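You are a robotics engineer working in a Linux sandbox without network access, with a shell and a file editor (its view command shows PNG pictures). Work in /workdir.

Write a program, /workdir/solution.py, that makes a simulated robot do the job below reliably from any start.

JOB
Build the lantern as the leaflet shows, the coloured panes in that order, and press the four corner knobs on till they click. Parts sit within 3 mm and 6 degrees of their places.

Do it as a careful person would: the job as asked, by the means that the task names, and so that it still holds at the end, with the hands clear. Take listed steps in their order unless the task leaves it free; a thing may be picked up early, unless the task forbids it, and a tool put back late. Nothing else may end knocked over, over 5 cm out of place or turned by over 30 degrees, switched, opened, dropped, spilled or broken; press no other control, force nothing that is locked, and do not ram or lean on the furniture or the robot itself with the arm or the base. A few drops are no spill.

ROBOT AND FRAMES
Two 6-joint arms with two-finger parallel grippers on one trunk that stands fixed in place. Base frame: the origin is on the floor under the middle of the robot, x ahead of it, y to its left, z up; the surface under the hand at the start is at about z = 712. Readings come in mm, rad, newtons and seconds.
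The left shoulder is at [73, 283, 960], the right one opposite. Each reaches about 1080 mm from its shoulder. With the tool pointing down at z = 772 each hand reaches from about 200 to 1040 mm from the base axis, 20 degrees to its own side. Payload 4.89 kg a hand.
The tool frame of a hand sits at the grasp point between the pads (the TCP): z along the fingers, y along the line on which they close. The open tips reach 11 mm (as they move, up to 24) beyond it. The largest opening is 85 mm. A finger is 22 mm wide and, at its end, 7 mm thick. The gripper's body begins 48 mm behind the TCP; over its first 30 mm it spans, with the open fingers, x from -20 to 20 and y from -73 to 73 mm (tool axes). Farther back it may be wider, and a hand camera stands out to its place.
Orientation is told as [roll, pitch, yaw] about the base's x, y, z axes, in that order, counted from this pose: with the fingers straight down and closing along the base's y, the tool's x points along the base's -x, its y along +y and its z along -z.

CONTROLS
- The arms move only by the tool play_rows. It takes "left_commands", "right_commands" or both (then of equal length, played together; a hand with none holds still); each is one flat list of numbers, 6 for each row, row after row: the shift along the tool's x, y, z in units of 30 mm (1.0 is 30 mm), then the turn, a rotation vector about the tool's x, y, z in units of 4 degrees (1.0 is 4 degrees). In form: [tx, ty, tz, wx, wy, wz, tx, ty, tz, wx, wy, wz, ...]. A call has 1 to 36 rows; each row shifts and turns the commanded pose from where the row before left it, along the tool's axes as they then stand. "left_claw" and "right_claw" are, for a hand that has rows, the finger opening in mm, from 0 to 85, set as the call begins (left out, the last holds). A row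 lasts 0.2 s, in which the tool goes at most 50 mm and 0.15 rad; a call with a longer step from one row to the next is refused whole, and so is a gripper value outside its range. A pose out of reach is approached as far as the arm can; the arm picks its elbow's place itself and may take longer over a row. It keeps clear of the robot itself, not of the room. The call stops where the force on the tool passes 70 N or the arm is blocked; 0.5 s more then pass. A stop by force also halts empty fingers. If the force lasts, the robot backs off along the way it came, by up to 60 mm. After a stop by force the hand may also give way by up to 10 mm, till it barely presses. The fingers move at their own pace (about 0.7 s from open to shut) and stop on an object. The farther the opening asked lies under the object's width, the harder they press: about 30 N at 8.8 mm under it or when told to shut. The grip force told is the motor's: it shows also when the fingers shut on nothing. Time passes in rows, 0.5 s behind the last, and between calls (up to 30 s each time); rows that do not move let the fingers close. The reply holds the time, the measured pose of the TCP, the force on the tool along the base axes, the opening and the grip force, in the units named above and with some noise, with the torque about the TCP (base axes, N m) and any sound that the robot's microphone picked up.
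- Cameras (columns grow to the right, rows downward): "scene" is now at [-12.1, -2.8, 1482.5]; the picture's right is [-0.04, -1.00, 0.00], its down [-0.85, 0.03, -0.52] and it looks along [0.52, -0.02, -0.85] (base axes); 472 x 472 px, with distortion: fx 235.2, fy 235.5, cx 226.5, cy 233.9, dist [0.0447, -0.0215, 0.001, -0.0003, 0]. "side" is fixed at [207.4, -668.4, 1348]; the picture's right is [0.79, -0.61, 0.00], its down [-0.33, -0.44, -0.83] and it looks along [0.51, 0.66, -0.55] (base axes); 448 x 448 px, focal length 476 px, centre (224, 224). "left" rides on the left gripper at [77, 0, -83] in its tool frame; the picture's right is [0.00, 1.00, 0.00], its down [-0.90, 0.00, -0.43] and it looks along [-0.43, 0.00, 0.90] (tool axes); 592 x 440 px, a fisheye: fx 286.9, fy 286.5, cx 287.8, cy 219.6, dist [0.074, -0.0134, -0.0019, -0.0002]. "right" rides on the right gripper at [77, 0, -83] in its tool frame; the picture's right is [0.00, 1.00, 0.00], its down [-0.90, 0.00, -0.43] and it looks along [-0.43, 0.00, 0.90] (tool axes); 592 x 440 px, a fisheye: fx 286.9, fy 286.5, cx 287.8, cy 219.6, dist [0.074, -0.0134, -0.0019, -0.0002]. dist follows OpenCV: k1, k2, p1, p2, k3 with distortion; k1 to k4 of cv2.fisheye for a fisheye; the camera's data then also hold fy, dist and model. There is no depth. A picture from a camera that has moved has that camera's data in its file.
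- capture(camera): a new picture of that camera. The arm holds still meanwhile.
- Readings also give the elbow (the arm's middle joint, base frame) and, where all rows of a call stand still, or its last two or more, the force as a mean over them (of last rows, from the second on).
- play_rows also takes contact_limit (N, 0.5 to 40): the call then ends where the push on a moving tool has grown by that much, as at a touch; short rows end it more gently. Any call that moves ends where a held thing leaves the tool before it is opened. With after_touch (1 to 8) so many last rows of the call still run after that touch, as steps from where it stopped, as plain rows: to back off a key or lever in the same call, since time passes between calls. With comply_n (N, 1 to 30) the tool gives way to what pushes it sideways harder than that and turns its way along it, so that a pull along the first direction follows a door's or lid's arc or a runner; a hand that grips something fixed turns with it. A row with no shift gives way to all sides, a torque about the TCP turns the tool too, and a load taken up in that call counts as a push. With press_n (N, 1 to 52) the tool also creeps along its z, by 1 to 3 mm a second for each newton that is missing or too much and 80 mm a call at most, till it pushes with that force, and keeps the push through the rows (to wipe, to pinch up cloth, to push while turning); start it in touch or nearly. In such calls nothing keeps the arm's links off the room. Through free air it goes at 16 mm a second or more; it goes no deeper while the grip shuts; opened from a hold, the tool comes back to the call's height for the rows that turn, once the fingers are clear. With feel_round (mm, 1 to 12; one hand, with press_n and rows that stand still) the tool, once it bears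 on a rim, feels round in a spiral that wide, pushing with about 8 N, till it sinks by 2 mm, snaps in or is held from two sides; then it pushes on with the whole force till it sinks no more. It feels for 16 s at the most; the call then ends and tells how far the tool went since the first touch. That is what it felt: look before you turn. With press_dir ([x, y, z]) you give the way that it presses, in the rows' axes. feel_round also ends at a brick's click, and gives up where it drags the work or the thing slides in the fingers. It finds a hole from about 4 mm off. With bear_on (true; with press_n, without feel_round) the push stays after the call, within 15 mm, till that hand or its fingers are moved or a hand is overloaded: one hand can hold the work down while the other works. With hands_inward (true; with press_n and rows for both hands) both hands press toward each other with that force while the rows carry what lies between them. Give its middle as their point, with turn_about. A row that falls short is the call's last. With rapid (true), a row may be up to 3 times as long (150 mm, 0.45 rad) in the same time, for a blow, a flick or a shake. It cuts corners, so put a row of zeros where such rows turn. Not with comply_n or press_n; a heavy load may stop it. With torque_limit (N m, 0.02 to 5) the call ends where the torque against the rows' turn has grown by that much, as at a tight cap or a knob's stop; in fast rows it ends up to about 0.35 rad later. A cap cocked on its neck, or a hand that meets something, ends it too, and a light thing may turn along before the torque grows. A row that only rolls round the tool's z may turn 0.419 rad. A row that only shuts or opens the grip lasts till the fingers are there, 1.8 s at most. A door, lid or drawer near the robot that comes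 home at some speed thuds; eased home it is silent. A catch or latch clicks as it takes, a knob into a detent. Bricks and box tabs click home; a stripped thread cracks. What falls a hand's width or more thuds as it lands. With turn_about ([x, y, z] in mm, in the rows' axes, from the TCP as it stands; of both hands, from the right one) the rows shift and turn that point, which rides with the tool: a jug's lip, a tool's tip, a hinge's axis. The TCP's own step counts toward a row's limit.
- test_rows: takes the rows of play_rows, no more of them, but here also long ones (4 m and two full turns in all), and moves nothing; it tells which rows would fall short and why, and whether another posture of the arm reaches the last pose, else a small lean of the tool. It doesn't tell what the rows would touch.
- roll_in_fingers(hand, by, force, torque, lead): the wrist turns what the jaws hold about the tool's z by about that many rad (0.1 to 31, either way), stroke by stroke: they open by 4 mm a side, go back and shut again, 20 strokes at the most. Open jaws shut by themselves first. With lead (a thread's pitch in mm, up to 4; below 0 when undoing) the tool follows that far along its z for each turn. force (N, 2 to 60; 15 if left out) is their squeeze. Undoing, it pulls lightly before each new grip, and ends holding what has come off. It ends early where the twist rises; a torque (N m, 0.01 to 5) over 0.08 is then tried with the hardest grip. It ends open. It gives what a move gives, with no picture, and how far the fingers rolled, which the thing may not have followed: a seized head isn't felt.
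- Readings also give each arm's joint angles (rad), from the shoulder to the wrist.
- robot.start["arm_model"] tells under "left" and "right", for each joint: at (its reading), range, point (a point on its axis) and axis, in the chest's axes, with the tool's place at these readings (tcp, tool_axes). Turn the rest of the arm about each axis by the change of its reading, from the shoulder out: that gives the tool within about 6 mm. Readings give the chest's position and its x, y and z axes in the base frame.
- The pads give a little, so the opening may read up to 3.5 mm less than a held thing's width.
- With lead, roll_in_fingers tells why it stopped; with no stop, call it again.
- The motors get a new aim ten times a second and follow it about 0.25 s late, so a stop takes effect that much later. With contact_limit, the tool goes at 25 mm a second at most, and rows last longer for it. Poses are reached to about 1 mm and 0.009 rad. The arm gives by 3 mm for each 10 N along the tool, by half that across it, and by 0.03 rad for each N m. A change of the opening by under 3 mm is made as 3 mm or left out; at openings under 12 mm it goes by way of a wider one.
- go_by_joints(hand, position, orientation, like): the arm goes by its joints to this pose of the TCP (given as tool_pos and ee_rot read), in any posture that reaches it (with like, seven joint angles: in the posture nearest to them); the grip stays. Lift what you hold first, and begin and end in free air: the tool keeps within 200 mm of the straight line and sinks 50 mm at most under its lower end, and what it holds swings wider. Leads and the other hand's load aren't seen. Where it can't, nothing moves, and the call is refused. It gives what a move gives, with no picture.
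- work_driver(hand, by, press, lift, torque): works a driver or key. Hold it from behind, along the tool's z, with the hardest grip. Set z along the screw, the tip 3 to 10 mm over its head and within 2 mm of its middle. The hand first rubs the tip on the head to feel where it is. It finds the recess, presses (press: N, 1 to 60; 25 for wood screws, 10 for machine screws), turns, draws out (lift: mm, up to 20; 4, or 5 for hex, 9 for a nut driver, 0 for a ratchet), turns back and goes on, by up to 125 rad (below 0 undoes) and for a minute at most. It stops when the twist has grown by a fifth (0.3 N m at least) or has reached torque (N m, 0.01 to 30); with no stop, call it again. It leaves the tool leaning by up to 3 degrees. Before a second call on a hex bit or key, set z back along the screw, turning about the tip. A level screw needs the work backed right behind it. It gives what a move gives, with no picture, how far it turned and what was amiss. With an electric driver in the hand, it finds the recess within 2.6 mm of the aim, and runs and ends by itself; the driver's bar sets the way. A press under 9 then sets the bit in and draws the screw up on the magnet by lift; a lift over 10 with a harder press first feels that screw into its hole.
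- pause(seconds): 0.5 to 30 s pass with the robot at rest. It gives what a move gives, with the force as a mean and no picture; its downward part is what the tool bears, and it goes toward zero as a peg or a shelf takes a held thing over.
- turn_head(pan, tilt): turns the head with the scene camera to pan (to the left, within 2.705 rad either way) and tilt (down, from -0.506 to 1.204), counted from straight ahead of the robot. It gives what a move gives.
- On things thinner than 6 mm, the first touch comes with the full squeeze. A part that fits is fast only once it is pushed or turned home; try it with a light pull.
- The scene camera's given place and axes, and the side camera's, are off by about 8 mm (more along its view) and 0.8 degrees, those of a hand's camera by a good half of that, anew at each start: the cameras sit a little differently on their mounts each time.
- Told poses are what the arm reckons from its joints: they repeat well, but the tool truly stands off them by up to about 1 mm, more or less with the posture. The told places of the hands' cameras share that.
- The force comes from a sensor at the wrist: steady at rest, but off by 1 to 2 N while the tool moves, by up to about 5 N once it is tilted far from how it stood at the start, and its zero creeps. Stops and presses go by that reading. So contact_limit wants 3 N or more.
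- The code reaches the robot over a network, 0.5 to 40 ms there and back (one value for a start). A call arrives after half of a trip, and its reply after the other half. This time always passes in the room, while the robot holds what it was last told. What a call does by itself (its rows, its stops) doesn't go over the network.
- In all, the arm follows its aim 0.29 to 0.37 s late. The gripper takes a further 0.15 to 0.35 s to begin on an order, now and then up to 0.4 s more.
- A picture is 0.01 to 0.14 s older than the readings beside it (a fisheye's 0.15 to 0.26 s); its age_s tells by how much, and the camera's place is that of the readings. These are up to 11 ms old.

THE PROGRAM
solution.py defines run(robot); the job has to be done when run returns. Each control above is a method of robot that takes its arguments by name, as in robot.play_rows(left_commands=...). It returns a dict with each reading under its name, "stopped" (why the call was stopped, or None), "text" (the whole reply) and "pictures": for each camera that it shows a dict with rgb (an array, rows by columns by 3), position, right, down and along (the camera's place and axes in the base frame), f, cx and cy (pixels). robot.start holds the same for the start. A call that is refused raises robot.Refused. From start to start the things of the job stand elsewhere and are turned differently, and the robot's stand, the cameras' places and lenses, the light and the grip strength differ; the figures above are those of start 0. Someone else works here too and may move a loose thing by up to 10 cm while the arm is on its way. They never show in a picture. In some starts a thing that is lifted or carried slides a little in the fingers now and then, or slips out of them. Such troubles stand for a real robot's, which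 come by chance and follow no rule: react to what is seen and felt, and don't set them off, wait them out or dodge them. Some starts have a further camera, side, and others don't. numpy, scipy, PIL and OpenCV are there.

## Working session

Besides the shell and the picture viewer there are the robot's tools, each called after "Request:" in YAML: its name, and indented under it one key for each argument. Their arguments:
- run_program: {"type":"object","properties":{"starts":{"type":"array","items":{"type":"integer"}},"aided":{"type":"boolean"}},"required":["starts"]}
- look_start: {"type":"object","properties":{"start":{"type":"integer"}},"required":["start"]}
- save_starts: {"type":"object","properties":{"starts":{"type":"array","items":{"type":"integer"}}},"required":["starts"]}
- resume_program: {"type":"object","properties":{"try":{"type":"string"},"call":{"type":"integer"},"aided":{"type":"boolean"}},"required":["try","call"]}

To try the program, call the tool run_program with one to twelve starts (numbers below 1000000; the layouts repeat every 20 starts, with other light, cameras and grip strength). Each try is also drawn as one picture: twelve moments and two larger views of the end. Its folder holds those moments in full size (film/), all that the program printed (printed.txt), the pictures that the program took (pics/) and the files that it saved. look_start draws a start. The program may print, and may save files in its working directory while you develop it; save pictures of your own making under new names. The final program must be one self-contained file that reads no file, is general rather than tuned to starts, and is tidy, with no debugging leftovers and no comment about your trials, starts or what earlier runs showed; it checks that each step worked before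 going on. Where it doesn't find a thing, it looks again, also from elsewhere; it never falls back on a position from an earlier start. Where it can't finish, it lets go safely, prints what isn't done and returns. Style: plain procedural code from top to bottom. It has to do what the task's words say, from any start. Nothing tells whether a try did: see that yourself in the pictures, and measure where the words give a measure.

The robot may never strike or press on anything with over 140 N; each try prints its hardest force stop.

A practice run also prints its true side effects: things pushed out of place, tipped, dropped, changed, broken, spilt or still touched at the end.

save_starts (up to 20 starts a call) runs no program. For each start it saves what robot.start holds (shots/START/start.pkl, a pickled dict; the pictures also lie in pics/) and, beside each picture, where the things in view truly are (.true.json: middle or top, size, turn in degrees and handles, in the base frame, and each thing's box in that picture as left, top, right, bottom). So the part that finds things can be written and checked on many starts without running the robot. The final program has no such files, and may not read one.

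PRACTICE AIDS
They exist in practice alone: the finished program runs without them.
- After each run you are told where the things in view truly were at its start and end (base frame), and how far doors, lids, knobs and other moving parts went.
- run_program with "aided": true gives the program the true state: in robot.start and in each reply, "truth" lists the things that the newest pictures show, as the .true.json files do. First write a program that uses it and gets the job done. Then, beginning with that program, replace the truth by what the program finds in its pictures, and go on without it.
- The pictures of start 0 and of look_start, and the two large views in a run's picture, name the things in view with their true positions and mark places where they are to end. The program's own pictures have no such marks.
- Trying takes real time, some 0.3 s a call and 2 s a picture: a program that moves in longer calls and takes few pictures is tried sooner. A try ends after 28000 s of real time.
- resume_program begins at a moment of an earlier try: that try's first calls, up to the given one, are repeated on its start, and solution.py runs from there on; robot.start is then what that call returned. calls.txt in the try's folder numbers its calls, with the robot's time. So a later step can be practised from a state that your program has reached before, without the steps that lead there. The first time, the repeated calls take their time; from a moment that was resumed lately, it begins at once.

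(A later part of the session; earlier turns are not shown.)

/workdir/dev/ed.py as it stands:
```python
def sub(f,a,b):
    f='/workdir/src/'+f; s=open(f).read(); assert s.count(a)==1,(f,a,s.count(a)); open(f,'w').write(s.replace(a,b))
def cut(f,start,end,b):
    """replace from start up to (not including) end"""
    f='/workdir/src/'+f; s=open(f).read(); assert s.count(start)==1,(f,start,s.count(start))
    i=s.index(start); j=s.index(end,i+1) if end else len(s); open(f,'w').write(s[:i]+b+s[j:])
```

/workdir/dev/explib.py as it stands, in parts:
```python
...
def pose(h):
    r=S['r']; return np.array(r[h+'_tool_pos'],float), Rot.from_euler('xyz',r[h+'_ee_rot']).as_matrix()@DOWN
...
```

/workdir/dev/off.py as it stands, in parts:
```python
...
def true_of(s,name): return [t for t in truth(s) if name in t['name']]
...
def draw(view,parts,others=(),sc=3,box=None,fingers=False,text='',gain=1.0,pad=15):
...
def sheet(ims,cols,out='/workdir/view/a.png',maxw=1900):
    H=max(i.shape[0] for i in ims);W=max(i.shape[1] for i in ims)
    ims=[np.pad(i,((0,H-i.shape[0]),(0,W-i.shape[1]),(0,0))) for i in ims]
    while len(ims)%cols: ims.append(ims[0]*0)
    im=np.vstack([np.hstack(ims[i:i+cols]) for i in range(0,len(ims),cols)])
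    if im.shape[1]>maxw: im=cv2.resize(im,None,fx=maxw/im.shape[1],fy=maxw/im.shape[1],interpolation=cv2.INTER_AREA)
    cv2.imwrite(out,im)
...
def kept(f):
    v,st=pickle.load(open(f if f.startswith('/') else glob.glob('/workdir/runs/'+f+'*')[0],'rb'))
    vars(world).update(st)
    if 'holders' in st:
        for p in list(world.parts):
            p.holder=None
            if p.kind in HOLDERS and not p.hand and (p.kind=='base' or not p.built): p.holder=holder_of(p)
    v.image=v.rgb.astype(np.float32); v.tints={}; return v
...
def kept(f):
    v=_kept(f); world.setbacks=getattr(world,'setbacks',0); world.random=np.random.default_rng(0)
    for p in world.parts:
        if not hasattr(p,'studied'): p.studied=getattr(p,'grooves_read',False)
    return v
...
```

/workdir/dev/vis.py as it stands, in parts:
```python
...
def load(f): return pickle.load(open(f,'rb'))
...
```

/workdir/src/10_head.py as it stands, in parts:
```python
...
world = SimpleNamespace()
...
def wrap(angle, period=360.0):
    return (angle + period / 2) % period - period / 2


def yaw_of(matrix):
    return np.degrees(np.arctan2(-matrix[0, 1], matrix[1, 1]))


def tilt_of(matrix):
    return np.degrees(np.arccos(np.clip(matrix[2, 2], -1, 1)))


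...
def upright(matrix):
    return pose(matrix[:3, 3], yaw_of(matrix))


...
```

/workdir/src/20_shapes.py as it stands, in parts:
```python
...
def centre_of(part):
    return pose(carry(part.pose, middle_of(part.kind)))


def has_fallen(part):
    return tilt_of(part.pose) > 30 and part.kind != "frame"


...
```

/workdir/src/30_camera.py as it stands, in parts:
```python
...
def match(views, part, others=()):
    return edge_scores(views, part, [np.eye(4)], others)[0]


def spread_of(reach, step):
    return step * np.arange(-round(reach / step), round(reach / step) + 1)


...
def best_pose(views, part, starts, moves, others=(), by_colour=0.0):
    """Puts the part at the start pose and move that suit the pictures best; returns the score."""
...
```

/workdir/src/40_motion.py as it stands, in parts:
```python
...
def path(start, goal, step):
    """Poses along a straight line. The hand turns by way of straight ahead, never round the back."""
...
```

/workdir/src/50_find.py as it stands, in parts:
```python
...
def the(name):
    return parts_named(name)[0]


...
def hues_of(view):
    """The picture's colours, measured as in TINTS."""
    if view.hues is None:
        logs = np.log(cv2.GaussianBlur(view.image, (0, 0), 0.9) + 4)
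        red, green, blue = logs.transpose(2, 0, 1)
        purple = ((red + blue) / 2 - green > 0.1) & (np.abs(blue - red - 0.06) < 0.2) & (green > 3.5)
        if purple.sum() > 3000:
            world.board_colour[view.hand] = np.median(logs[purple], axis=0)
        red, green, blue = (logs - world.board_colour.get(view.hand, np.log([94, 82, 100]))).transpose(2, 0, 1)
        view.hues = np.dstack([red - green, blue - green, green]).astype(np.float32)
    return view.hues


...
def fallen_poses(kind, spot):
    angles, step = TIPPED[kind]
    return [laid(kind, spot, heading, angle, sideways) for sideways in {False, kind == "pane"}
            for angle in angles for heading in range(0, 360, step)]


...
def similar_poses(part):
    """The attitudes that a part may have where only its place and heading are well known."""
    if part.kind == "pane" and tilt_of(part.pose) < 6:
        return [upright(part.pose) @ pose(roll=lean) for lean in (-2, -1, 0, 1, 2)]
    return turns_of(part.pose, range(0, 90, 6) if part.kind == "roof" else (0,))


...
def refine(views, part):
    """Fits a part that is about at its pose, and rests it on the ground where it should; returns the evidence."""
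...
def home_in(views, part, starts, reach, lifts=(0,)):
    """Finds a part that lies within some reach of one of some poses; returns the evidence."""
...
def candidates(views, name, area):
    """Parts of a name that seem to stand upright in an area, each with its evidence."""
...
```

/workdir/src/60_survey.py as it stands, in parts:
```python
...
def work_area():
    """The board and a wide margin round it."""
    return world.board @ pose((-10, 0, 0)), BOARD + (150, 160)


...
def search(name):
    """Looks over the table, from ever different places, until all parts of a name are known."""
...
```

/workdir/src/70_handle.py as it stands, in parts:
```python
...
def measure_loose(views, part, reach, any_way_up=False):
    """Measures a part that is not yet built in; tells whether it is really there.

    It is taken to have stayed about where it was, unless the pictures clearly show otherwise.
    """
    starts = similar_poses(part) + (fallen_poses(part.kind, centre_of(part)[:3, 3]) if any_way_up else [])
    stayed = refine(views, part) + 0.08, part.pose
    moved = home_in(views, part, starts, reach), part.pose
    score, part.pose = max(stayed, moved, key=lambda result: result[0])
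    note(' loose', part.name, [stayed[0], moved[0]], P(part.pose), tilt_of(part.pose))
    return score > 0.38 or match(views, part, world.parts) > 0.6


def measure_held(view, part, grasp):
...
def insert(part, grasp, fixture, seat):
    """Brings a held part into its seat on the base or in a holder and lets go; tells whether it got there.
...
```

```bash
cd /workdir; cat dev/off.py 2>/dev/null | head -50; cat dev/devlib.py | head -60; python3 - <<'P'
import re,glob
# how often did the pane's hover measurement reject the 'stayed' hypothesis in all runs?
n=0;bad=[]
for f in sorted(glob.glob('/workdir/runs/*/log.txt')):
    run=f.split('/')[3]
    if int(run[:3])<22: continue
    for l in open(f):
        m=re.match(r'\[(\d+)\] +loose (\w+) pane \[([-\d.]+), ([-\d.]+)\] \[(.*)\] ([\d.]+)',l)
        if m and float(m.group(6))<8:
            n+=1
            if float(m.group(4))>float(m.group(3)): bad.append((run,m.group(1),m.group(2),m.group(3),m.group(4),re.sub(' +',' ',m.group(5))))
print(n,len(bad))
for b in bad: print(*b)
P
```

```text
import glob,pickle,json,os,sys,time
for _f in sorted(glob.glob('/workdir/src/[0-9]*.py')): exec(compile(open(_f).read(),_f,'exec'))
def note(*a): pass
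def keep(*a): pass
np.set_printoptions(precision=2,suppress=True,linewidth=170)
STARTS=[0,3,5,6,10,11,13,18,19]
def truth(s):
    th={}
    for f in glob.glob(f'/workdir/shots/{s%20}/pics/*.true.json'):
        for t in json.load(open(f))['things']: th[(t['name'],tuple(t['centre']))]=t
    return list(th.values())
def true_of(s,name): return [t for t in truth(s) if name in t['name']]
def true_B(s):
    f=true_of(s,'frame')[0]['centre']; return np.array([f[0]+115,f[1]+170,734.])
def view_from(d):
    world.reply=dict(world.reply); world.reply[d['hand']+'_width']=d['width']
    return make_view(d['hand'],d['pic'])
def load(s):
    st=pickle.load(open(f'/workdir/shots/{s}/start.pkl','rb'))
    begin(SimpleNamespace(start=st))
    V={'L':make_view('left',st['pictures']['left']),'R':make_view('right',st['pictures']['right'])}
    for k,d in pickle.load(open(glob.glob(f'/workdir/runs/01[01]_start{s}/views.pkl')[0],'rb')).items(): V[k]=view_from(d)
    return V
def draw(view,parts,others=(),sc=3,box=None,fingers=False,text='',gain=1.0,pad=15):
    px=[project(view,carry(place_in(view,p),outline(view,p,others)[0])) for p in parts]
    allp=np.vstack(px) if px else np.zeros((0,2))
    if box is None: box=[*(allp.min(0)-pad),*(allp.max(0)+pad)] if len(allp) else [0,0,592,440]
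    x0,y0,x1,y1=[int(v) for v in np.clip(box,0,[592,440,592,440])]
    im=cv2.resize(np.clip(view.image[y0:y1,x0:x1,::-1]*gain,0,255).astype(np.uint8),None,fx=sc,fy=sc,interpolation=cv2.INTER_CUBIC)
    f=lambda p:tuple(np.round((p-(x0,y0)+.5)*sc-.5).astype(int).tolist())
    for q,c in zip(px,itertools.cycle([(0,255,0),(255,255,0),(255,0,255)])):
        for p in q: cv2.circle(im,f(p),0 if sc<4 else 1,c,-1)
    if fingers:
        for s_ in view.fingers:
            h=cv2.convexHull(project(view,carry(view.tool,s_.corners)).astype(np.float32))[:,0]
            cv2.polylines(im,[np.array([f(p) for p in h])],True,(0,0,255),1)
    im=np.ascontiguousarray(im[::-1,::-1]); cv2.putText(im,text,(3,14),0,.5,(0,255,255),1)
    return im
def sheet(ims,cols,out='/workdir/view/a.png',maxw=1900):
    H=max(i.shape[0] for i in ims);W=max(i.shape[1] for i in ims)
    ims=[np.pad(i,((0,H-i.shape[0]),(0,W-i.shape[1]),(0,0))) for i in ims]
    while len(ims)%cols: ims.append(ims[0]*0)
    im=np.vstack([np.hstack(ims[i:i+cols]) for i in range(0,len(ims),cols)])
    if im.shape[1]>maxw: im=cv2.resize(im,None,fx=maxw/im.shape[1],fy=maxw/im.shape[1],interpolation=cv2.INTER_AREA)
    cv2.imwrite(out,im)
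def P(T):
    r,p,y=Rotation.from_matrix(T[:3,:3]).as_euler('xyz',degrees=True); return np.round(np.r_[T[:3,3],r,p,y],2)
def D(a,b):
    s=step_between(a,b); return np.round(np.r_[s[:3],np.degrees(s[3:])],2)
def load_cal(s):
import pickle
SHOTS={}
def shot(h,name):
    r=world.robot.capture(camera=h); SHOTS[name]=dict(hand=h,pic=dict(r['pictures'][h]),width=width_of(h),tool=tool_of(h),truth=r.get('truth'))
    pickle.dump(SHOTS,open('views.pkl','wb'))
312 45
022_start41 167 blue 0.51 0.53  758. -354.8 718. 0.3 0.4 94.2
022_start41 253 red 0.15 0.72  831.3 -355.3 718. -2.1 -0.3 90.1
022_start42 176 blue 0.17 0.61  709.5 -455.9 718. -2. 0.5 89.8
022_start42 250 red 0.08 0.61  778.8 -461.8 718. -1.3 0.3 91.1
022_start43 197 green 0.64 0.66  829.7 -369.7 717.9 -2. 0.2 89.9
022_start43 222 yellow 0.16 0.75  759.4 -370.3 717.9 -2.1 0.2 89.9
022_start43 246 red 0.23 0.63  828. -514. 718. -1. 0.7 90. 
022_start44 411 yellow 0.54 0.7  609.9 -218.4 718. -2. -0.9 89.5
022_start44 437 red 0.22 0.35  677.1 -346.9 718. -2.6 -0.3 78.7
022_start48 390 blue 0.22 0.3  759. -457.1 718. -2. -0.1 96.9
027_start50 196 blue 0.23 0.26  658.3 -409.4 718. -2.8 -0.5 103.1
027_start53 331 green 0.34 0.45  826.4 -320.7 718. 0.7 0.9 93. 
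027_start53 357 yellow 0.47 0.72  758.3 -314. 718. -2. 0.5 89.7
027_start56 166 blue 0.63 0.66  657. -462.8 718. 0.4 -0.1 90. 
027_start56 171 blue 0.65 0.66  660. -456. 717.9 -1.3 -0. 89.4
027_start56 243 red 0.62 0.65  728.1 -463.7 718. -0.6 -0.1 90. 
027_start56 245 red 0.66 0.7  730.4 -455.6 718. -1.7 -0.2 89.2
027_start56 247 red 0.6 0.64  726.7 -463.5 718. 0.5 -0.1 89.9
027_start58 243 blue 0.36 0.75  659.1 -405.5 718. 0.6 -0.3 90.1
027_start58 268 green 0.28 0.68  730. -270.4 717.9 -0.2 -0.3 89.8
027_start58 294 yellow 0.26 0.81  660.7 -270.8 718. -0.6 -0. 89.6
027_start58 318 red 0.45 0.66  730.1 -405.4 718. -0.1 -0.5 89.8
027_start59 242 yellow 0.08 0.71  655.1 -176.4 718. -1.2 0.6 90.4
027_start59 269 red 0.08 0.67  727. -306.4 718. -2.5 0.1 89.8
028_start40 349 red 0.17 0.7  780.2 -354.5 718. -2. -0. 89.8
028_start44 289 red 0.13 0.14  676.5 -357.8 718. 0.9 -0.4 108. 
028_start57 261 red 0.09 0.75  729.2 -354.8 718. -2. -0.2 89.8
035_start90 197 green 0.14 0.74  729.2 -270.4 718. -1.9 -0.2 89.9
035_start91 206 green 0.08 0.73  679.9 -220.5 717.9 -2.3 -0.1 89.9
035_start92 254 red 0.74 0.81  730.7 -404.5 718.1 -1.6 0.1 90.7
035_start92 257 red 0.77 0.78  731.1 -403.9 718.1 -2.1 -0.3 90.3
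035_start93 314 yellow 0.08 0.65  759.2 -320.4 717.9 -2.5 0.4 89.8
035_start96 166 blue 0.7 0.72  658.3 -462.5 718. -0.6 0.4 89.9
043_start106 2078 blue 0.08 0.64  612. -353.3 718. -3.8 -0.2 90.2
043_start106 2104 green 0.41 0.59  673.5 -211.2 718. 1.6 -0.1 90.1
043_start106 2106 green 0.48 0.59  678.9 -219. 717.9 -1.5 0.2 90.2
043_start106 2108 green 0.52 0.6  674.2 -211.9 718. 1. -0.3 90.1
043_start106 2144 yellow 0.08 0.72  602.4 -226.3 718. 1.5 0.2 90.4
043_start106 2221 yellow 0.08 0.34  602.7 -101.2 734. -0.7 -0.7 -179.4
043_start106 2231 green 0.23 0.3 652.2 -49.2 734. -0.7 -0.3 -89.8
045_start106 378 blue 0.67 0.74  681.6 -219. 717.9 1.3 -0.4 90.2
045_start106 405 green 0.5 0.52  603.2 -349.7 718. 1.7 -0.2 90.1
045_start106 410 green 0.48 0.5  607.1 -347. 718.1 -0.6 -1. 89.9
045_start106 493 yellow 0.47 0.7  604.1 -226.2 718. 0.9 0.2 90. 
045_start106 495 yellow 0.75 0.76  609.2 -218. 717.9 -2.3 -1. 89.6
```

```bash
cd /workdir; cat > dev/o21.py <<'P'
import sys,glob,pickle,json,os,re,copy
from multiprocessing import Pool
for _f in sorted(glob.glob('/workdir/src/[0-9]*.py')): exec(compile(open(_f).read(),_f,'exec'))
def note(*a): pass
def keep(*a): pass
import inspect as _i
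def truth(s):
    th={}
    for f in glob.glob(f'/workdir/shots/{s%20}/pics/*.true.json'):
        for t in json.load(open(f))['things']: th[t['name']]=t
    return th
def restore(f):
    v,st=pickle.load(open(f,'rb')); vars(world).update(st)
    v.image=IMAGE(v.rgb); v.tints={}
    return v
src=_i.getsource if False else None
def IMAGE(rgb): return rgb.astype(np.float32)
def new_loose(views,part,reach):
    starts=similar_poses(part)
    if part.holder: best_pose(views,part,[part.pose],[pose(roll=l) for l in spread_of(6,0.25)],world.parts)
    stayed=refine(views,part)+0.08,part.pose
    moved=home_in(views,part,starts,reach),part.pose
    score,part.pose=max(stayed,moved,key=lambda r:r[0])
    return stayed[0],moved[0]
def old_loose(views,part,reach):
    starts=similar_poses(part)
    stayed=refine(views,part)+0.08,part.pose
    moved=home_in(views,part,starts,reach),part.pose
    score,part.pose=max(stayed,moved,key=lambda r:r[0])
    return stayed[0],moved[0]
def one(f):
    s=int(re.search(r'start(\d+)',f).group(1)); col=re.search(r'k\d+_(\w+?)_pane',f).group(1)
    try: v=restore(f)
    except Exception as e: return None
    part=the(col+' pane')
    if has_fallen(part) or not part.holder: return None
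    t=np.array(truth(s)[col+' resin pane']['centre']); before=part.pose; out=[]
    if abs(before[1,3]-t[1])>20 or abs(before[0,3]-t[0])>20: return None
    for fn in (old_loose,new_loose):
        part.pose=before; sc=fn([v],part,8)
        out.append((*sc,part.pose[0,3]-t[0],part.pose[1,3]-t[1],wrap(yaw_of(part.pose)-90,180)))
    return f[14:],before[1,3]-t[1],np.array(out)
if __name__=='__main__':
    fs=[];seen=set()
    for f in sorted(glob.glob('/workdir/runs/0[234]*/k*_pane_h.pkl'),key=lambda f:(os.path.dirname(f),int(re.search(r'/k(\d+)',f).group(1)))):
        key=(os.path.dirname(f),re.search(r'k\d+_(\w+?)_pane',f).group(1))
        if key not in seen and int(f[14:17])>=22: seen.add(key); fs.append(f)
    R=[r for r in Pool(6).map(one,fs) if r]
    print(len(fs),len(R))
    np.set_printoptions(precision=2,suppress=True,linewidth=200)
    for k,name in enumerate(('old','new')):
        A=np.array([r[2][k] for r in R]); sc=A[:,:2].max(1)
        print(name,'low',(sc<0.38).sum(),'along>3',((abs(A[:,3])>3)&(sc>=.38)).sum(),'rms',np.sqrt(np.mean(A[sc>=.38,3]**2)).round(2),'mean score',sc.mean().round(3))
    for f,b,o in R:
        if (abs(o[:,3])>3).any() or (o[:,:2].max(1)<0.45).any(): print(f,round(b,1),o[0],o[1])
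P
sed -n 1,40p src/30_camera.py; nproc
```

```text
# ---------------------------------------------------------------- hand cameras

def camera_pose(picture):
    u, _, v = np.linalg.svd(np.array([picture["right"], picture["down"], picture["along"]]).T)
    matrix = pose(picture["position"])
    matrix[:3, :3] = u @ v
    return matrix


def make_view(hand, picture):
    return SimpleNamespace(
        hand=hand, rgb=picture["rgb"], image=picture["rgb"].astype(np.float32), flow=None, hues=None, tints={},
        tool=camera_pose(picture) @ inverse(world.told_mount[hand]),
        focal=np.array([picture["f"], picture["fy"]]), centre=np.array([picture["cx"], picture["cy"]]),
        dist=picture["dist"], fingers=[solid(s) for s in gripper_solids(width_of(hand))])


def look(hand):
    return make_view(hand, world.robot.capture(camera=hand)["pictures"][hand])


def eye(view):
    return view.tool @ world.mount[view.hand]


def project(view, points):
    """Pixels of points given in the base frame."""
    local = carry(inverse(eye(view)), points)
    across = np.hypot(local[..., 0], local[..., 1]) + 1e-9
    angle = np.minimum(np.arctan2(across, local[..., 2]), 1.4)
    radius = angle * np.polyval([*view.dist[::-1], 1.0], angle * angle)
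    return view.centre + view.focal * local[..., :2] * (radius / across)[..., None]


def in_picture(view, pixels, border=6):
    size = np.array(view.rgb.shape[1::-1])
    inside = np.all((pixels > border) & (pixels < size - 1 - border), axis=-1)
    return inside & (np.linalg.norm(pixels - view.centre, axis=-1) < 1.1 * view.focal[0] - border)


2
```

```bash
cd /workdir; sed -i 's/Pool(6)/Pool(2)/' dev/o21.py; time OMP_NUM_THREADS=1 python3 dev/o21.py 2>&1 | tail -45
```

```text
142 140
old low 4 along>3 10 rms 2.21 mean score 0.753
new low 4 along>3 4 rms 1.53 mean score 0.765
022_start42/k250_red_pane_h.pkl 0.3 [ 0.08  0.61 -0.16 -6.83  1.13] [ 0.66  0.61  0.88 -0.14  0.55]
022_start43/k246_red_pane_h.pkl -1.4 [ 0.23  0.63 -0.99 -9.01  0.05] [ 0.72  0.63  1.22 -1.92 -0.24]
022_start44/k437_red_pane_h.pkl 0.4 [  0.22   0.35  -1.89   8.07 -11.27] [  0.22   0.35  -1.89   8.07 -11.27]
022_start48/k390_blue_pane_h.pkl 0.6 [ 0.22  0.3  -0.01 -2.13  6.85] [ 0.23  0.3  -0.01 -2.13  6.85]
027_start50/k196_blue_pane_h.pkl -3.9 [ 0.23  0.26 -0.67 -4.43 13.09] [ 0.22  0.26 -0.67 -4.43 13.09]
027_start53/k357_yellow_pane_h.pkl -0.3 [ 0.47  0.72 -0.68  5.99 -0.29] [ 0.91  0.72 -0.42 -0.58 -0.13]
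027_start56/k166_blue_pane_h.pkl -0.3 [ 0.63  0.66 -1.97 -7.84  0.02] [ 0.65  0.66 -1.97 -7.84  0.02]
027_start56/k243_red_pane_h.pkl -0.2 [ 0.62  0.65 -0.89 -8.71 -0.05] [ 0.65  0.65  1.62  1.44 -0.52]
027_start59/k191_green_pane_h.pkl 0.0 [ 0.42  0.41 -3.87  0.46  6.06] [ 0.25  0.41 -3.99  6.84  5.17]
027_start59/k242_yellow_pane_h.pkl -0.4 [ 0.08  0.71 -3.94 -6.4   0.45] [ 0.62  0.71 -3.94 -6.4   0.45]
028_start44/k289_red_pane_h.pkl -3.1 [ 0.13  0.14 -2.52 -2.77 18.03] [ 0.13  0.14 -2.52 -2.77 18.03]
035_start96/k166_blue_pane_h.pkl -0.9 [ 0.7   0.72 -0.73 -7.53 -0.14] [ 0.71  0.72 -0.73 -7.53 -0.14]
043_start106/k2104_green_pane_h.pkl 1.2 [ 0.41  0.59 -5.46  8.84  0.1 ] [0.77 0.59 3.48 1.56 0.19]
043_start106/k2144_yellow_pane_h.pkl 0.8 [ 0.08  0.72 -6.65 -6.32  0.35] [0.77 0.72 1.79 0.46 0.16]
045_start106/k493_yellow_pane_h.pkl 0.8 [ 0.47  0.7  -4.87 -6.16 -0.04] [ 0.75  0.7   0.83 -0.26 -0.08]
real	0m23.842s
user	0m43.436s
sys	0m0.866s
```

```bash
cd /workdir; for x in "022_start44 red 437" "022_start48 blue 390" "027_start50 blue 196" "028_start44 red 289" "027_start59 green 191" "027_start59 yellow 242"; do set -- $x; echo "== $x"; grep -E "(found|TRUE) $2 pane" runs/$1/log.txt | head -3 | cut -c1-130; awk -F'[][]' -v a=$3 '($2>=a && $2<=a+12)' runs/$1/log.txt | grep -E "loose|gripped" | cut -c1-130; done; cat > /tmp/v.py <<'P'
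import sys; sys.path.insert(0,'/workdir/dev')
exec(open('/workdir/dev/off.py').read().split('def load_cal')[0])
ims=[]
for f in ['022_start44/k437_red','022_start48/k390_blue','027_start50/k196_blue','028_start44/k289_red','027_start59/k191_green','027_start59/k242_yellow']:
    v,st=pickle.load(open(f'/workdir/runs/{f}_pane_h.pkl','rb')); vars(world).update(st); v.image=v.rgb.astype(np.float32); v.tints={}
    p=the(f.split('_')[-1]+' pane')
    ims.append(draw(v,[p],world.parts,sc=2,box=[150,20,440,330],text=f))
sheet(ims,3,'/workdir/view/panes.png')
P
python3 /tmp/v.py
```

```text
== 022_start44 red 437
[30] found red pane 0.43 [ 672.2 -354.6  717.9   -0.9   -0.2   78.9]
[443] found red pane 0.67 [ 680.6 -354.3  717.3   -2.2   -0.3   90.3]
[443] TRUE red pane [678.0, -355.0, 763.0] -90.0 2 EST [ 678.95 -354.55  762.31]
[437]  loose red pane [0.22, 0.35] [ 677.1 -346.9  718.    -2.6   -0.3   78.7] 2.66
[445]  loose red pane [0.76, 0.68] [ 680.8 -353.2  717.9   -2.    -0.2   89.9] 2.01
[448]  loose red pane [0.77, 0.69] [ 680.8 -353.1  717.8   -2.    -0.3   89.8] 2.06
== 022_start48 blue 390
[30] found blue pane 0.43 [ 756.1 -454.4  717.8   -2.     0.    96.4]
[396] found blue pane 0.69 [ 760.7 -454.7  718.     2.2    0.1  -89.8]
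[396] TRUE blue pane [759.0, -455.0, 763.0] -90.0 2 EST [ 758.99 -454.83  762.92]
[390]  loose blue pane [0.22, 0.3] [ 759.  -457.1  718.    -2.    -0.1   96.9] 1.96
[398]  loose blue pane [0.75, 0.69] [ 760.7 -455.1  718.     2.2    0.1  -90.1] 2.17
[401]  loose blue pane [0.79, 0.73] [ 760.6 -455.2  717.7    2.1    0.1  -90.1] 2.1
== 027_start50 blue 196
[30] found blue pane 0.3 [ 652.8 -408.9  718.     1.1   -0.8  103.5]
[202] found blue pane 0.71 [ 660.6 -405.   717.7   -1.9    0.4   89.9]
[202] TRUE blue pane [659.0, -405.0, 763.0] -90.0 2 EST [ 659.08 -404.65  762.66]
[196]  loose blue pane [0.23, 0.26] [ 658.3 -409.4  718.    -2.8   -0.5  103.1] 2.85
[204]  loose blue pane [0.75, 0.71] [ 660.8 -404.5  718.    -2.    -0.2   90. ] 2.04
[207]  loose blue pane [0.78, 0.7] [ 660.7 -404.5  717.7   -2.    -0.3   89.9] 2.03
== 028_start44 red 289
[30] found red pane 0.28 [ 668.7 -358.1  718.    -1.9    0.3  107.4]
[295] found red pane 0.68 [ 680.2 -354.5  717.4   -1.8   -0.2   90.2]
[295] TRUE red pane [679.0, -355.0, 763.0] -90.0 2 EST [ 678.73 -354.71  762.39]
[289]  loose red pane [0.13, 0.14] [ 676.5 -357.8  718.     0.9   -0.4  108. ] 0.94
[297]  loose red pane [0.73, 0.7] [ 680.7 -353.1  718.    -2.1   -0.2   89.9] 2.07
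[300]  loose red pane [0.78, 0.71] [ 680.8 -353.2  717.6   -2.    -0.3   90. ] 2.04
== 027_start59 green 191
[30] found green pane 0.49 [ 724.7 -170.   717.8    0.1   -0.5   95.2]
[191]  loose green pane [0.42, 0.41] [ 725.1 -169.5  718.    -0.2   -0.3   96.1] 0.33
[194]  loose green pane [0.38, 0.31] [ 725.1 -169.4  718.    -0.1   -0.1   96.1] 0.16
[197]  gripped 4.5 39.4 [4.3  0.31 0.38] 0.68 0.76
== 027_start59 yellow 242
[30] found yellow pane 0.75 [ 660.1 -170.4  717.5   -1.6    0.    90.2]
[242]  loose yellow pane [0.08, 0.71] [ 655.1 -176.4  718.    -1.2    0.6   90.4] 1.36
[245]  loose yellow pane [0.67, 0.64] [ 655.9 -174.7  718.2   -1.8    0.1   90.1] 1.76
[249]  gripped 2.9 37.6 [ 1.42 -0.18 -0.37] -0.35 -0.35
```

View /workdir/view/panes.png

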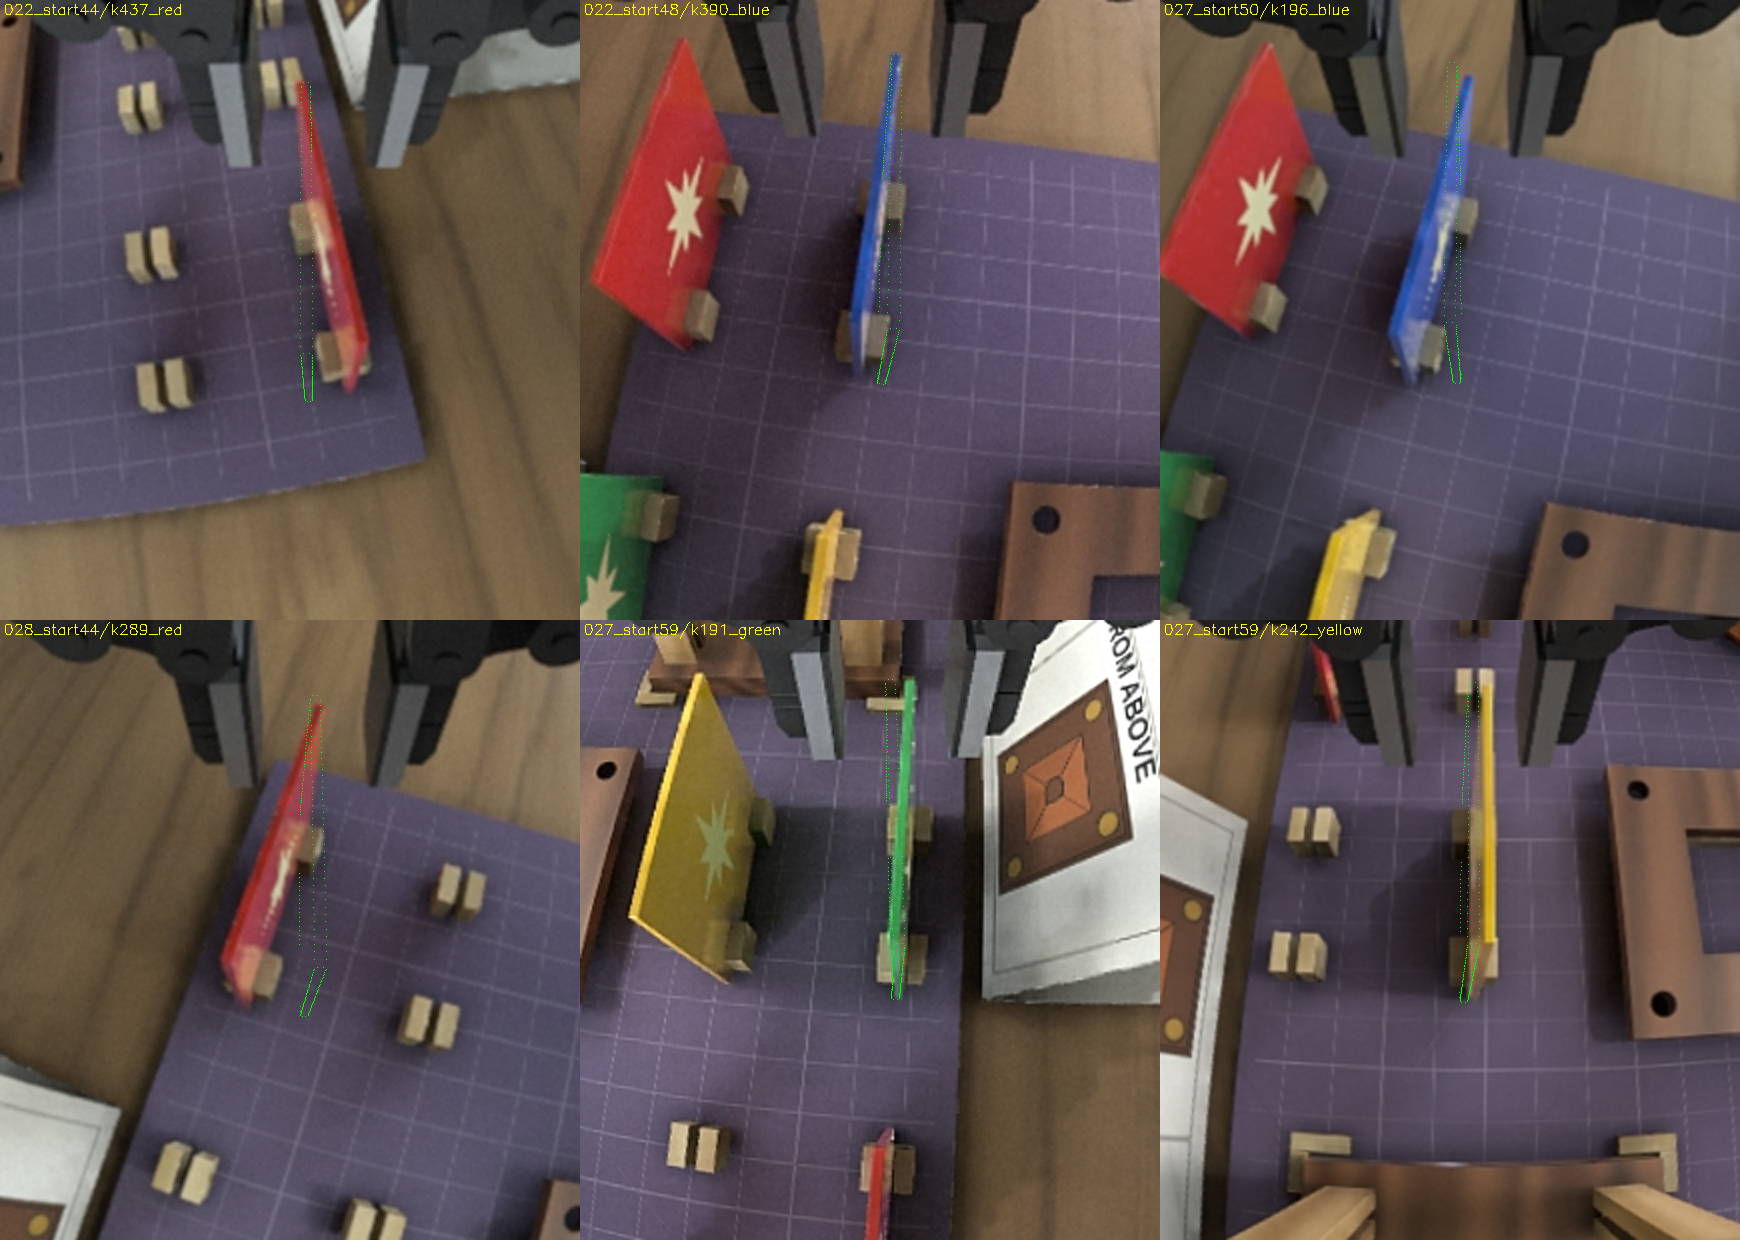

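```bash
cd /workdir; python3 - <<'P'
s=open('dev/o21.py').read()
a=s.index('def new_loose'); b=s.index('def old_loose')
s=s[:a]+'''H=float(sys.argv[1]); STEP=float(sys.argv[2]); LEANS_=eval(sys.argv[3])
def new_loose(views,part,reach):
    starts=[upright(part.pose)@pose(yaw=t,roll=l) for t in spread_of(18,STEP) for l in LEANS_]
    if part.holder: best_pose(views,part,[part.pose],[pose(roll=l) for l in spread_of(6,0.25)],world.parts)
    stayed=refine(views,part)+H,part.pose
    moved=home_in(views,part,starts,reach),part.pose
    score,part.pose=max(stayed,moved,key=lambda r:r[0])
    return stayed[0],moved[0]
'''+s[b:]
s=s.replace("if (abs(o[:,3])>3).any() or (o[:,:2].max(1)<0.45).any(): print(f,round(b,1),o[0],o[1])","if abs(o[1,3])>3 or abs(o[1,4])>2 or o[1,:2].max()<0.55: print(f,round(b,1),o[0],o[1])")
open('dev/o21.py','w').write(s)
P
for a in "0.2 3 (-2,0,2)" "0.2 2 (-2,0,2)" "0.2 4.5 (-2,-1,0,1,2)"; do echo "== $a"; OMP_NUM_THREADS=1 python3 dev/o21.py $a 2>&1 | tail -12; done
```

```text
== 0.2 3 (-2,0,2)
142 140
old low 4 along>3 10 rms 2.21 mean score 0.753
new low 0 along>3 3 rms 1.3 mean score 0.893
022_start44/k411_yellow_pane_h.pkl 0.7 [ 0.54  0.7   0.9   1.61 -0.54] [ 0.66  0.73 -5.3  -8.26  0.07]
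022_start48/k390_blue_pane_h.pkl 0.6 [ 0.22  0.3  -0.01 -2.13  6.85] [ 0.35  0.69  2.25 -4.73 -0.73]
027_start59/k269_red_pane_h.pkl -1.0 [ 0.08  0.67 -2.03 -1.42 -0.21] [ 0.67  0.73 -3.71  4.87 -0.92]
== 0.2 2 (-2,0,2)
142 140
old low 4 along>3 10 rms 2.21 mean score 0.753
new low 0 along>3 2 rms 1.23 mean score 0.893
022_start44/k411_yellow_pane_h.pkl 0.7 [ 0.54  0.7   0.9   1.61 -0.54] [ 0.66  0.73 -5.27 -8.25  0.03]
027_start59/k269_red_pane_h.pkl -1.0 [ 0.08  0.67 -2.03 -1.42 -0.21] [ 0.67  0.73 -3.64  4.82 -0.83]
== 0.2 4.5 (-2,-1,0,1,2)
142 140
old low 4 along>3 10 rms 2.21 mean score 0.753
new low 0 along>3 1 rms 1.05 mean score 0.891
022_start48/k390_blue_pane_h.pkl 0.6 [ 0.22  0.3  -0.01 -2.13  6.85] [ 0.35  0.69  2.25 -4.73 -0.73]
```

```bash
cd /workdir; python3 - <<'P'
import sys; sys.path.insert(0,'dev')
from ed import sub
sub('50_find.py','''        return [upright(part.pose) @ pose(roll=lean) for lean in (-2, -1, 0, 1, 2)]
''','''        return [upright(part.pose) @ pose(yaw=turn, roll=lean) for turn in spread_of(18, 4.5) for lean in range(-2, 3)]
''')
sub('50_find.py','''only its place and heading are well known."""''','''only its place and rough heading are known."""''')
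sub('70_handle.py','''    It is taken to have stayed about where it was, unless the pictures clearly show otherwise.
    """
    starts = similar_poses(part) + (fallen_poses(part.kind, centre_of(part)[:3, 3]) if any_way_up else [])
    stayed = refine(views, part) + 0.08, part.pose
    moved = home_in(views, part, starts, reach), part.pose
''','''    It is taken to have stayed about where it was, unless the pictures clearly show otherwise.
    A pane may tip over within its rack's play, which from above looks much like a shift.
    """
    starts = similar_poses(part) + (fallen_poses(part.kind, centre_of(part)[:3, 3]) if any_way_up else [])
    racked = part.kind == "pane" and part.holder is not None
    if racked:
        best_pose(views, part, [part.pose], [pose(roll=lean) for lean in spread_of(6, 0.25)], world.parts)
    stayed = refine(views, part) + 0.08, part.pose
    moved = home_in(views, part, starts, reach) - 0.12 * racked, part.pose
''')
P
sed -n '/def load_cal/,$p' dev/off.py | head -30; ls runs/0*/k*_o0.pkl | head -40; ls runs/01[01]*/views.pkl
```

```text
def load_cal(s):
    V=load(s); m=pickle.load(open('/workdir/dev/mounts.pkl','rb'))
    for h in HANDS: world.mount[h]=m[s,h]
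    return V
def old(f,hand,width=85.2):
    p=pickle.load(open('/workdir/runs/'+f+'.pkl','rb'))
    return view_from(dict(hand=hand,pic=p,width=width))
def hand_of(f):
    p=pickle.load(open('/workdir/runs/'+f+'.pkl','rb')); return 'left' if abs(p['cx']-287.8)<.05 and abs(p['f']-286.9)<.05 and abs(p['cy']-219.6)<.05 else '?'
def kept(f):
    v,st=pickle.load(open(f if f.startswith('/') else glob.glob('/workdir/runs/'+f+'*')[0],'rb'))
    vars(world).update(st)
    if 'holders' in st:
        for p in list(world.parts):
            p.holder=None
            if p.kind in HOLDERS and not p.hand and (p.kind=='base' or not p.built): p.holder=holder_of(p)
    v.image=v.rgb.astype(np.float32); v.tints={}; return v
def refinger(v,w): v.fingers=[solid(s) for s in gripper_solids(w)]
def grasp_of(part):
    best=min(grasps_of(part.kind),key=lambda g:np.linalg.norm(step_between(inverse(g[2]),part.pose)*[.1,.1,.1,57,57,57])+.01*g[0])
    return SimpleNamespace(centre=best[1],tool=best[2],hand=part.hand)
def loud():
    global note
    def note(*a): print(*[round(float(x),2) if isinstance(x,(float,np.floating)) else np.round(x,2) if isinstance(x,list) else x for x in a])
def pic(run,name):
    d=f'/workdir/runs/{run}/pics/{name}'; p=json.load(open(d+'.json')); p['rgb']=cv2.imread(d+'.png')[:,:,::-1].copy()
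    return view_from(dict(hand=name.split('_')[1],pic=p,width=85.2))
def begin_run(run):
    """world for a run, from the start pickle of its layout"""
    s=int(run.split('start')[1]); st=pickle.load(open(f'/workdir/shots/{s%20}/start.pkl','rb')); begin(SimpleNamespace(start=st))
runs/019_start1/k065_post_o0.pkl
runs/019_start1/k099_post_o0.pkl
runs/019_start1/k140_post_o0.pkl
runs/019_start1/k174_post_o0.pkl
runs/019_start1/k226_blue_pane_o0.pkl
runs/019_start1/k251_blue_pane_o0.pkl
runs/019_start1/k270_blue_pane_o0.pkl
runs/019_start1/k294_blue_pane_o0.pkl
runs/019_start1/k312_blue_pane_o0.pkl
runs/020_start12/k368_roof_o0.pkl
runs/020_start12/k396_roof_o0.pkl
runs/020_start13/k070_post_o0.pkl
runs/020_start13/k108_post_o0.pkl
runs/020_start16/k266_roof_o0.pkl
runs/020_start2/k268_light_o0.pkl
runs/020_start2/k345_green_pane_o0.pkl
runs/020_start2/k356_green_pane_o0.pkl
runs/020_start2/k375_green_pane_o0.pkl
runs/020_start2/k394_green_pane_o0.pkl
runs/020_start7/k207_green_pane_o0.pkl
runs/020_start7/k329_roof_o0.pkl
runs/021_start29/k039_knob_o0.pkl
runs/021_start34/k931_blue_pane_o0.pkl
runs/021_start37/k148_post_o0.pkl
runs/022_start44/k579_knob_o0.pkl
runs/022_start44/k602_knob_o0.pkl
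runs/022_start44/k628_knob_o0.pkl
runs/022_start44/k651_knob_o0.pkl
runs/022_start44/k761_knob_o0.pkl
runs/022_start44/k771_knob_o0.pkl
runs/022_start44/k789_knob_o0.pkl
runs/022_start44/k816_knob_o0.pkl
runs/022_start49/k039_knob_o0.pkl
runs/027_start52/k418_knob_o0.pkl
runs/027_start52/k440_knob_o0.pkl
runs/027_start52/k450_knob_o0.pkl
runs/027_start52/k484_knob_o0.pkl
runs/027_start52/k494_knob_o0.pkl
runs/027_start52/k513_knob_o0.pkl
runs/027_start52/k523_knob_o0.pkl
runs/010_start0/views.pkl
runs/011_start10/views.pkl
runs/011_start11/views.pkl
runs/011_start13/views.pkl
runs/011_start18/views.pkl
runs/011_start19/views.pkl
runs/011_start3/views.pkl
runs/011_start5/views.pkl
runs/011_start6/views.pkl
```

```bash
cd /workdir; cat > dev/o22.py <<'P'
exec(open('/workdir/dev/off.py').read())
import re,time
from multiprocessing import Pool
new_similar=similar_poses
def old_similar(part):
    if part.kind == "pane" and tilt_of(part.pose) < 6:
        return [upright(part.pose) @ pose(roll=lean) for lean in (-2, -1, 0, 1, 2)]
    return new_similar(part)
def one(f):
    global similar_poses
    s=int(re.search(r'start(\d+)',f).group(1))
    views=[kept(g) for g in sorted(glob.glob(f.replace('_o0','_o?')))]
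    if not hasattr(world,'board_colour'): world.board_colour={}
    panes=[p for p in world.parts if p.kind=='pane' and not p.built and p.holder and tilt_of(p.pose)<6]
    world.parts=[p for p in world.parts if p.kind not in('pane','rack') or p.built]
    out=[]
    for p in panes:
        t=np.array(true_of(s,p.name.split()[0]+' resin')[0]['centre']); row=[]
        if abs(p.pose[1,3]-t[1])>20: continue
        for similar_poses in (old_similar,new_similar):
            t0=time.time(); c=candidates(views,p.name,work_area())
            if not c: row.append([0,99,99,99,0]); continue
            sc,q=max(c,key=lambda x:x[0]); m=centre_of(q)
            row.append([sc,m[0,3]-t[0],m[1,3]-t[1],wrap(yaw_of(q.pose)-90,180),time.time()-t0])
        out.append((f[14:],p.name,np.array(row)))
    return out
if __name__=='__main__':
    fs=[f for f in sorted(glob.glob('/workdir/runs/0[12]*/k*_o0.pkl')) if int(re.search(r'/k(\d+)',f).group(1))<300]
    R=[r for o in Pool(2).map(one,fs) for r in o]
    for k in (0,1):
        A=np.array([r[2][k] for r in R]); print(len(A),'score',A[:,0].mean().round(2),'bad',((abs(A[:,1:3]).max(1)>3)|(abs(A[:,3])>3)).sum(),'time',A[:,4].mean().round(1))
    for f,n,o in R:
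        if (abs(o[:,1:4])>3).any(): print(f,n,o[0],o[1])
P
OMP_NUM_THREADS=1 timeout 550 python3 dev/o22.py 2>&1 | tail -25
```

```text
61 score 0.55 bad 16 time 0.4
61 score 0.57 bad 11 time 0.8
019_start1/k099_post_o0.pkl blue pane [ 0 99 99 99  0] [ 0 99 99 99  0]
019_start1/k099_post_o0.pkl yellow pane [ 0 99 99 99  0] [ 0 99 99 99  0]
019_start1/k226_blue_pane_o0.pkl green pane [ 0.33  4.95  2.08 18.57  0.4 ] [ 0.62 -0.18 -0.7  -0.09  0.67]
019_start1/k226_blue_pane_o0.pkl yellow pane [ 0 99 99 99  0] [ 0 99 99 99  0]
019_start1/k251_blue_pane_o0.pkl green pane [ 0.32  2.08  0.73 15.55  0.39] [ 0.61  0.41 -0.88  0.13  0.66]
019_start1/k251_blue_pane_o0.pkl yellow pane [ 0 99 99 99  0] [ 0 99 99 99  0]
019_start1/k270_blue_pane_o0.pkl yellow pane [ 0 99 99 99  0] [ 0 99 99 99  0]
019_start1/k294_blue_pane_o0.pkl green pane [ 0.52 -1.87 -1.52 -6.46  0.4 ] [ 0.58  0.07 -0.47  0.36  0.64]
019_start1/k294_blue_pane_o0.pkl yellow pane [  0.38 -10.84   0.57 -14.14   0.4 ] [ 0.47 -0.67 -0.51  0.26  0.86]
019_start1/k294_blue_pane_o0.pkl red pane [  0.47 -11.07   0.48  10.     0.3 ] [ 0.72  0.41 -0.35  0.48  0.48]
020_start13/k108_post_o0.pkl blue pane [ 0 99 99 99  0] [ 0 99 99 99  0]
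020_start13/k108_post_o0.pkl yellow pane [ 0 99 99 99  0] [ 0 99 99 99  0]
020_start2/k268_light_o0.pkl blue pane [0.67 3.55 0.7  0.76 0.4 ] [0.67 3.56 0.7  0.74 0.69]
020_start2/k268_light_o0.pkl green pane [0.56 4.17 0.78 0.36 0.37] [0.56 4.17 0.78 0.36 0.65]
020_start2/k268_light_o0.pkl yellow pane [0.76 3.07 1.01 0.61 0.37] [0.76 3.07 1.01 0.61 0.69]
020_start2/k268_light_o0.pkl red pane [ 0.55  2.33  1.3  -3.31  0.34] [0.65 3.6  0.98 1.32 0.65]
```

```bash
cd /workdir; python3 dev/final.py solution.py; python3 -m py_compile solution.py; cp solution.py /tmp/final_v2.py; cp solution.py dev/final_v2.py; cp /tmp/final_v1.py dev/final_v1.py; md5sum solution.py; grep -n -E "note\(|keep\(|mark\(|open\(|pickle|truth|print\(" solution.py
```

```text
unused top: {'_', 'run'}
shadows in shifted {'x', 'y'}
shadows in square {'x', 'y'}
shadows in circle {'x', 'y'}
shadows in board_shape {'x', '_', 'y'}
shadows in base_shape {'x', 'y'}
shadows in post_shape {'x', 'y'}
shadows in frame_shape {'x', 'y'}
shadows in pads_shape {'side'}
shadows in surface_points {'_'}
shadows in part_points {'point'}
shadows in new_part {'name'}
shadows in gripper_solids {'side'}
shadows in camera_pose {'_'}
shadows in bearing {'x', 'y', 'point'}
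shadows in wrist_joints {'x', '_', 'y', 'side'}
shadows in parts_named {'name'}
shadows in the {'name'}
shadows in is_missing {'name'}
shadows in tint {'name'}
shadows in patches {'name'}
shadows in turn_to_grooves {'x', '_', 'y'}
shadows in coloured_poses {'name'}
shadows in home_in {'_'}
shadows in holder_of {'name'}
shadows in candidates {'name'}
shadows in stray_patches {'name'}
shadows in find_close {'name', '_'}
shadows in hand_points {'point'}
shadows in height_maps {'_'}
shadows in grasps_of {'x', '_', 'point'}
shadows in park {'_'}
shadows in calibrate {'_'}
shadows in survey {'x', 'y', 'name'}
shadows in add_missing {'name'}
shadows in nearest_hand {'point'}
shadows in inspect {'name'}
shadows in search {'name', '_'}
shadows in nudge {'x', 'y'}
shadows in hover_over {'_'}
shadows in take {'x', '_'}
shadows in feel_in {'_'}
shadows in pushing_poses {'_'}
shadows in shove {'_'}
shadows in press_knob {'_'}
shadows in spare_parts {'name'}
shadows in install {'name'}
shadows in vacant {'name'}
shadows in next_post {'x', '_', 'y'}
shadows in next_knob {'x', 'y'}
shadows in build {'name', '_'}
shadows in look_over {'_'}
shadows in run {'name'}
2134 lines; over 120: 0 over 130: 0 max 120
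dba13f7b2807b9f5276f7a56ec741a83  solution.py
2125:        print("Stopped:", reason)
2129:        print("The hands are not clear:", reason)
2131:        print("Not built in:", ", ".join(f"{count} x {name}" for name, count in left_over().items()))
2133:        print("The lantern is built.")
```

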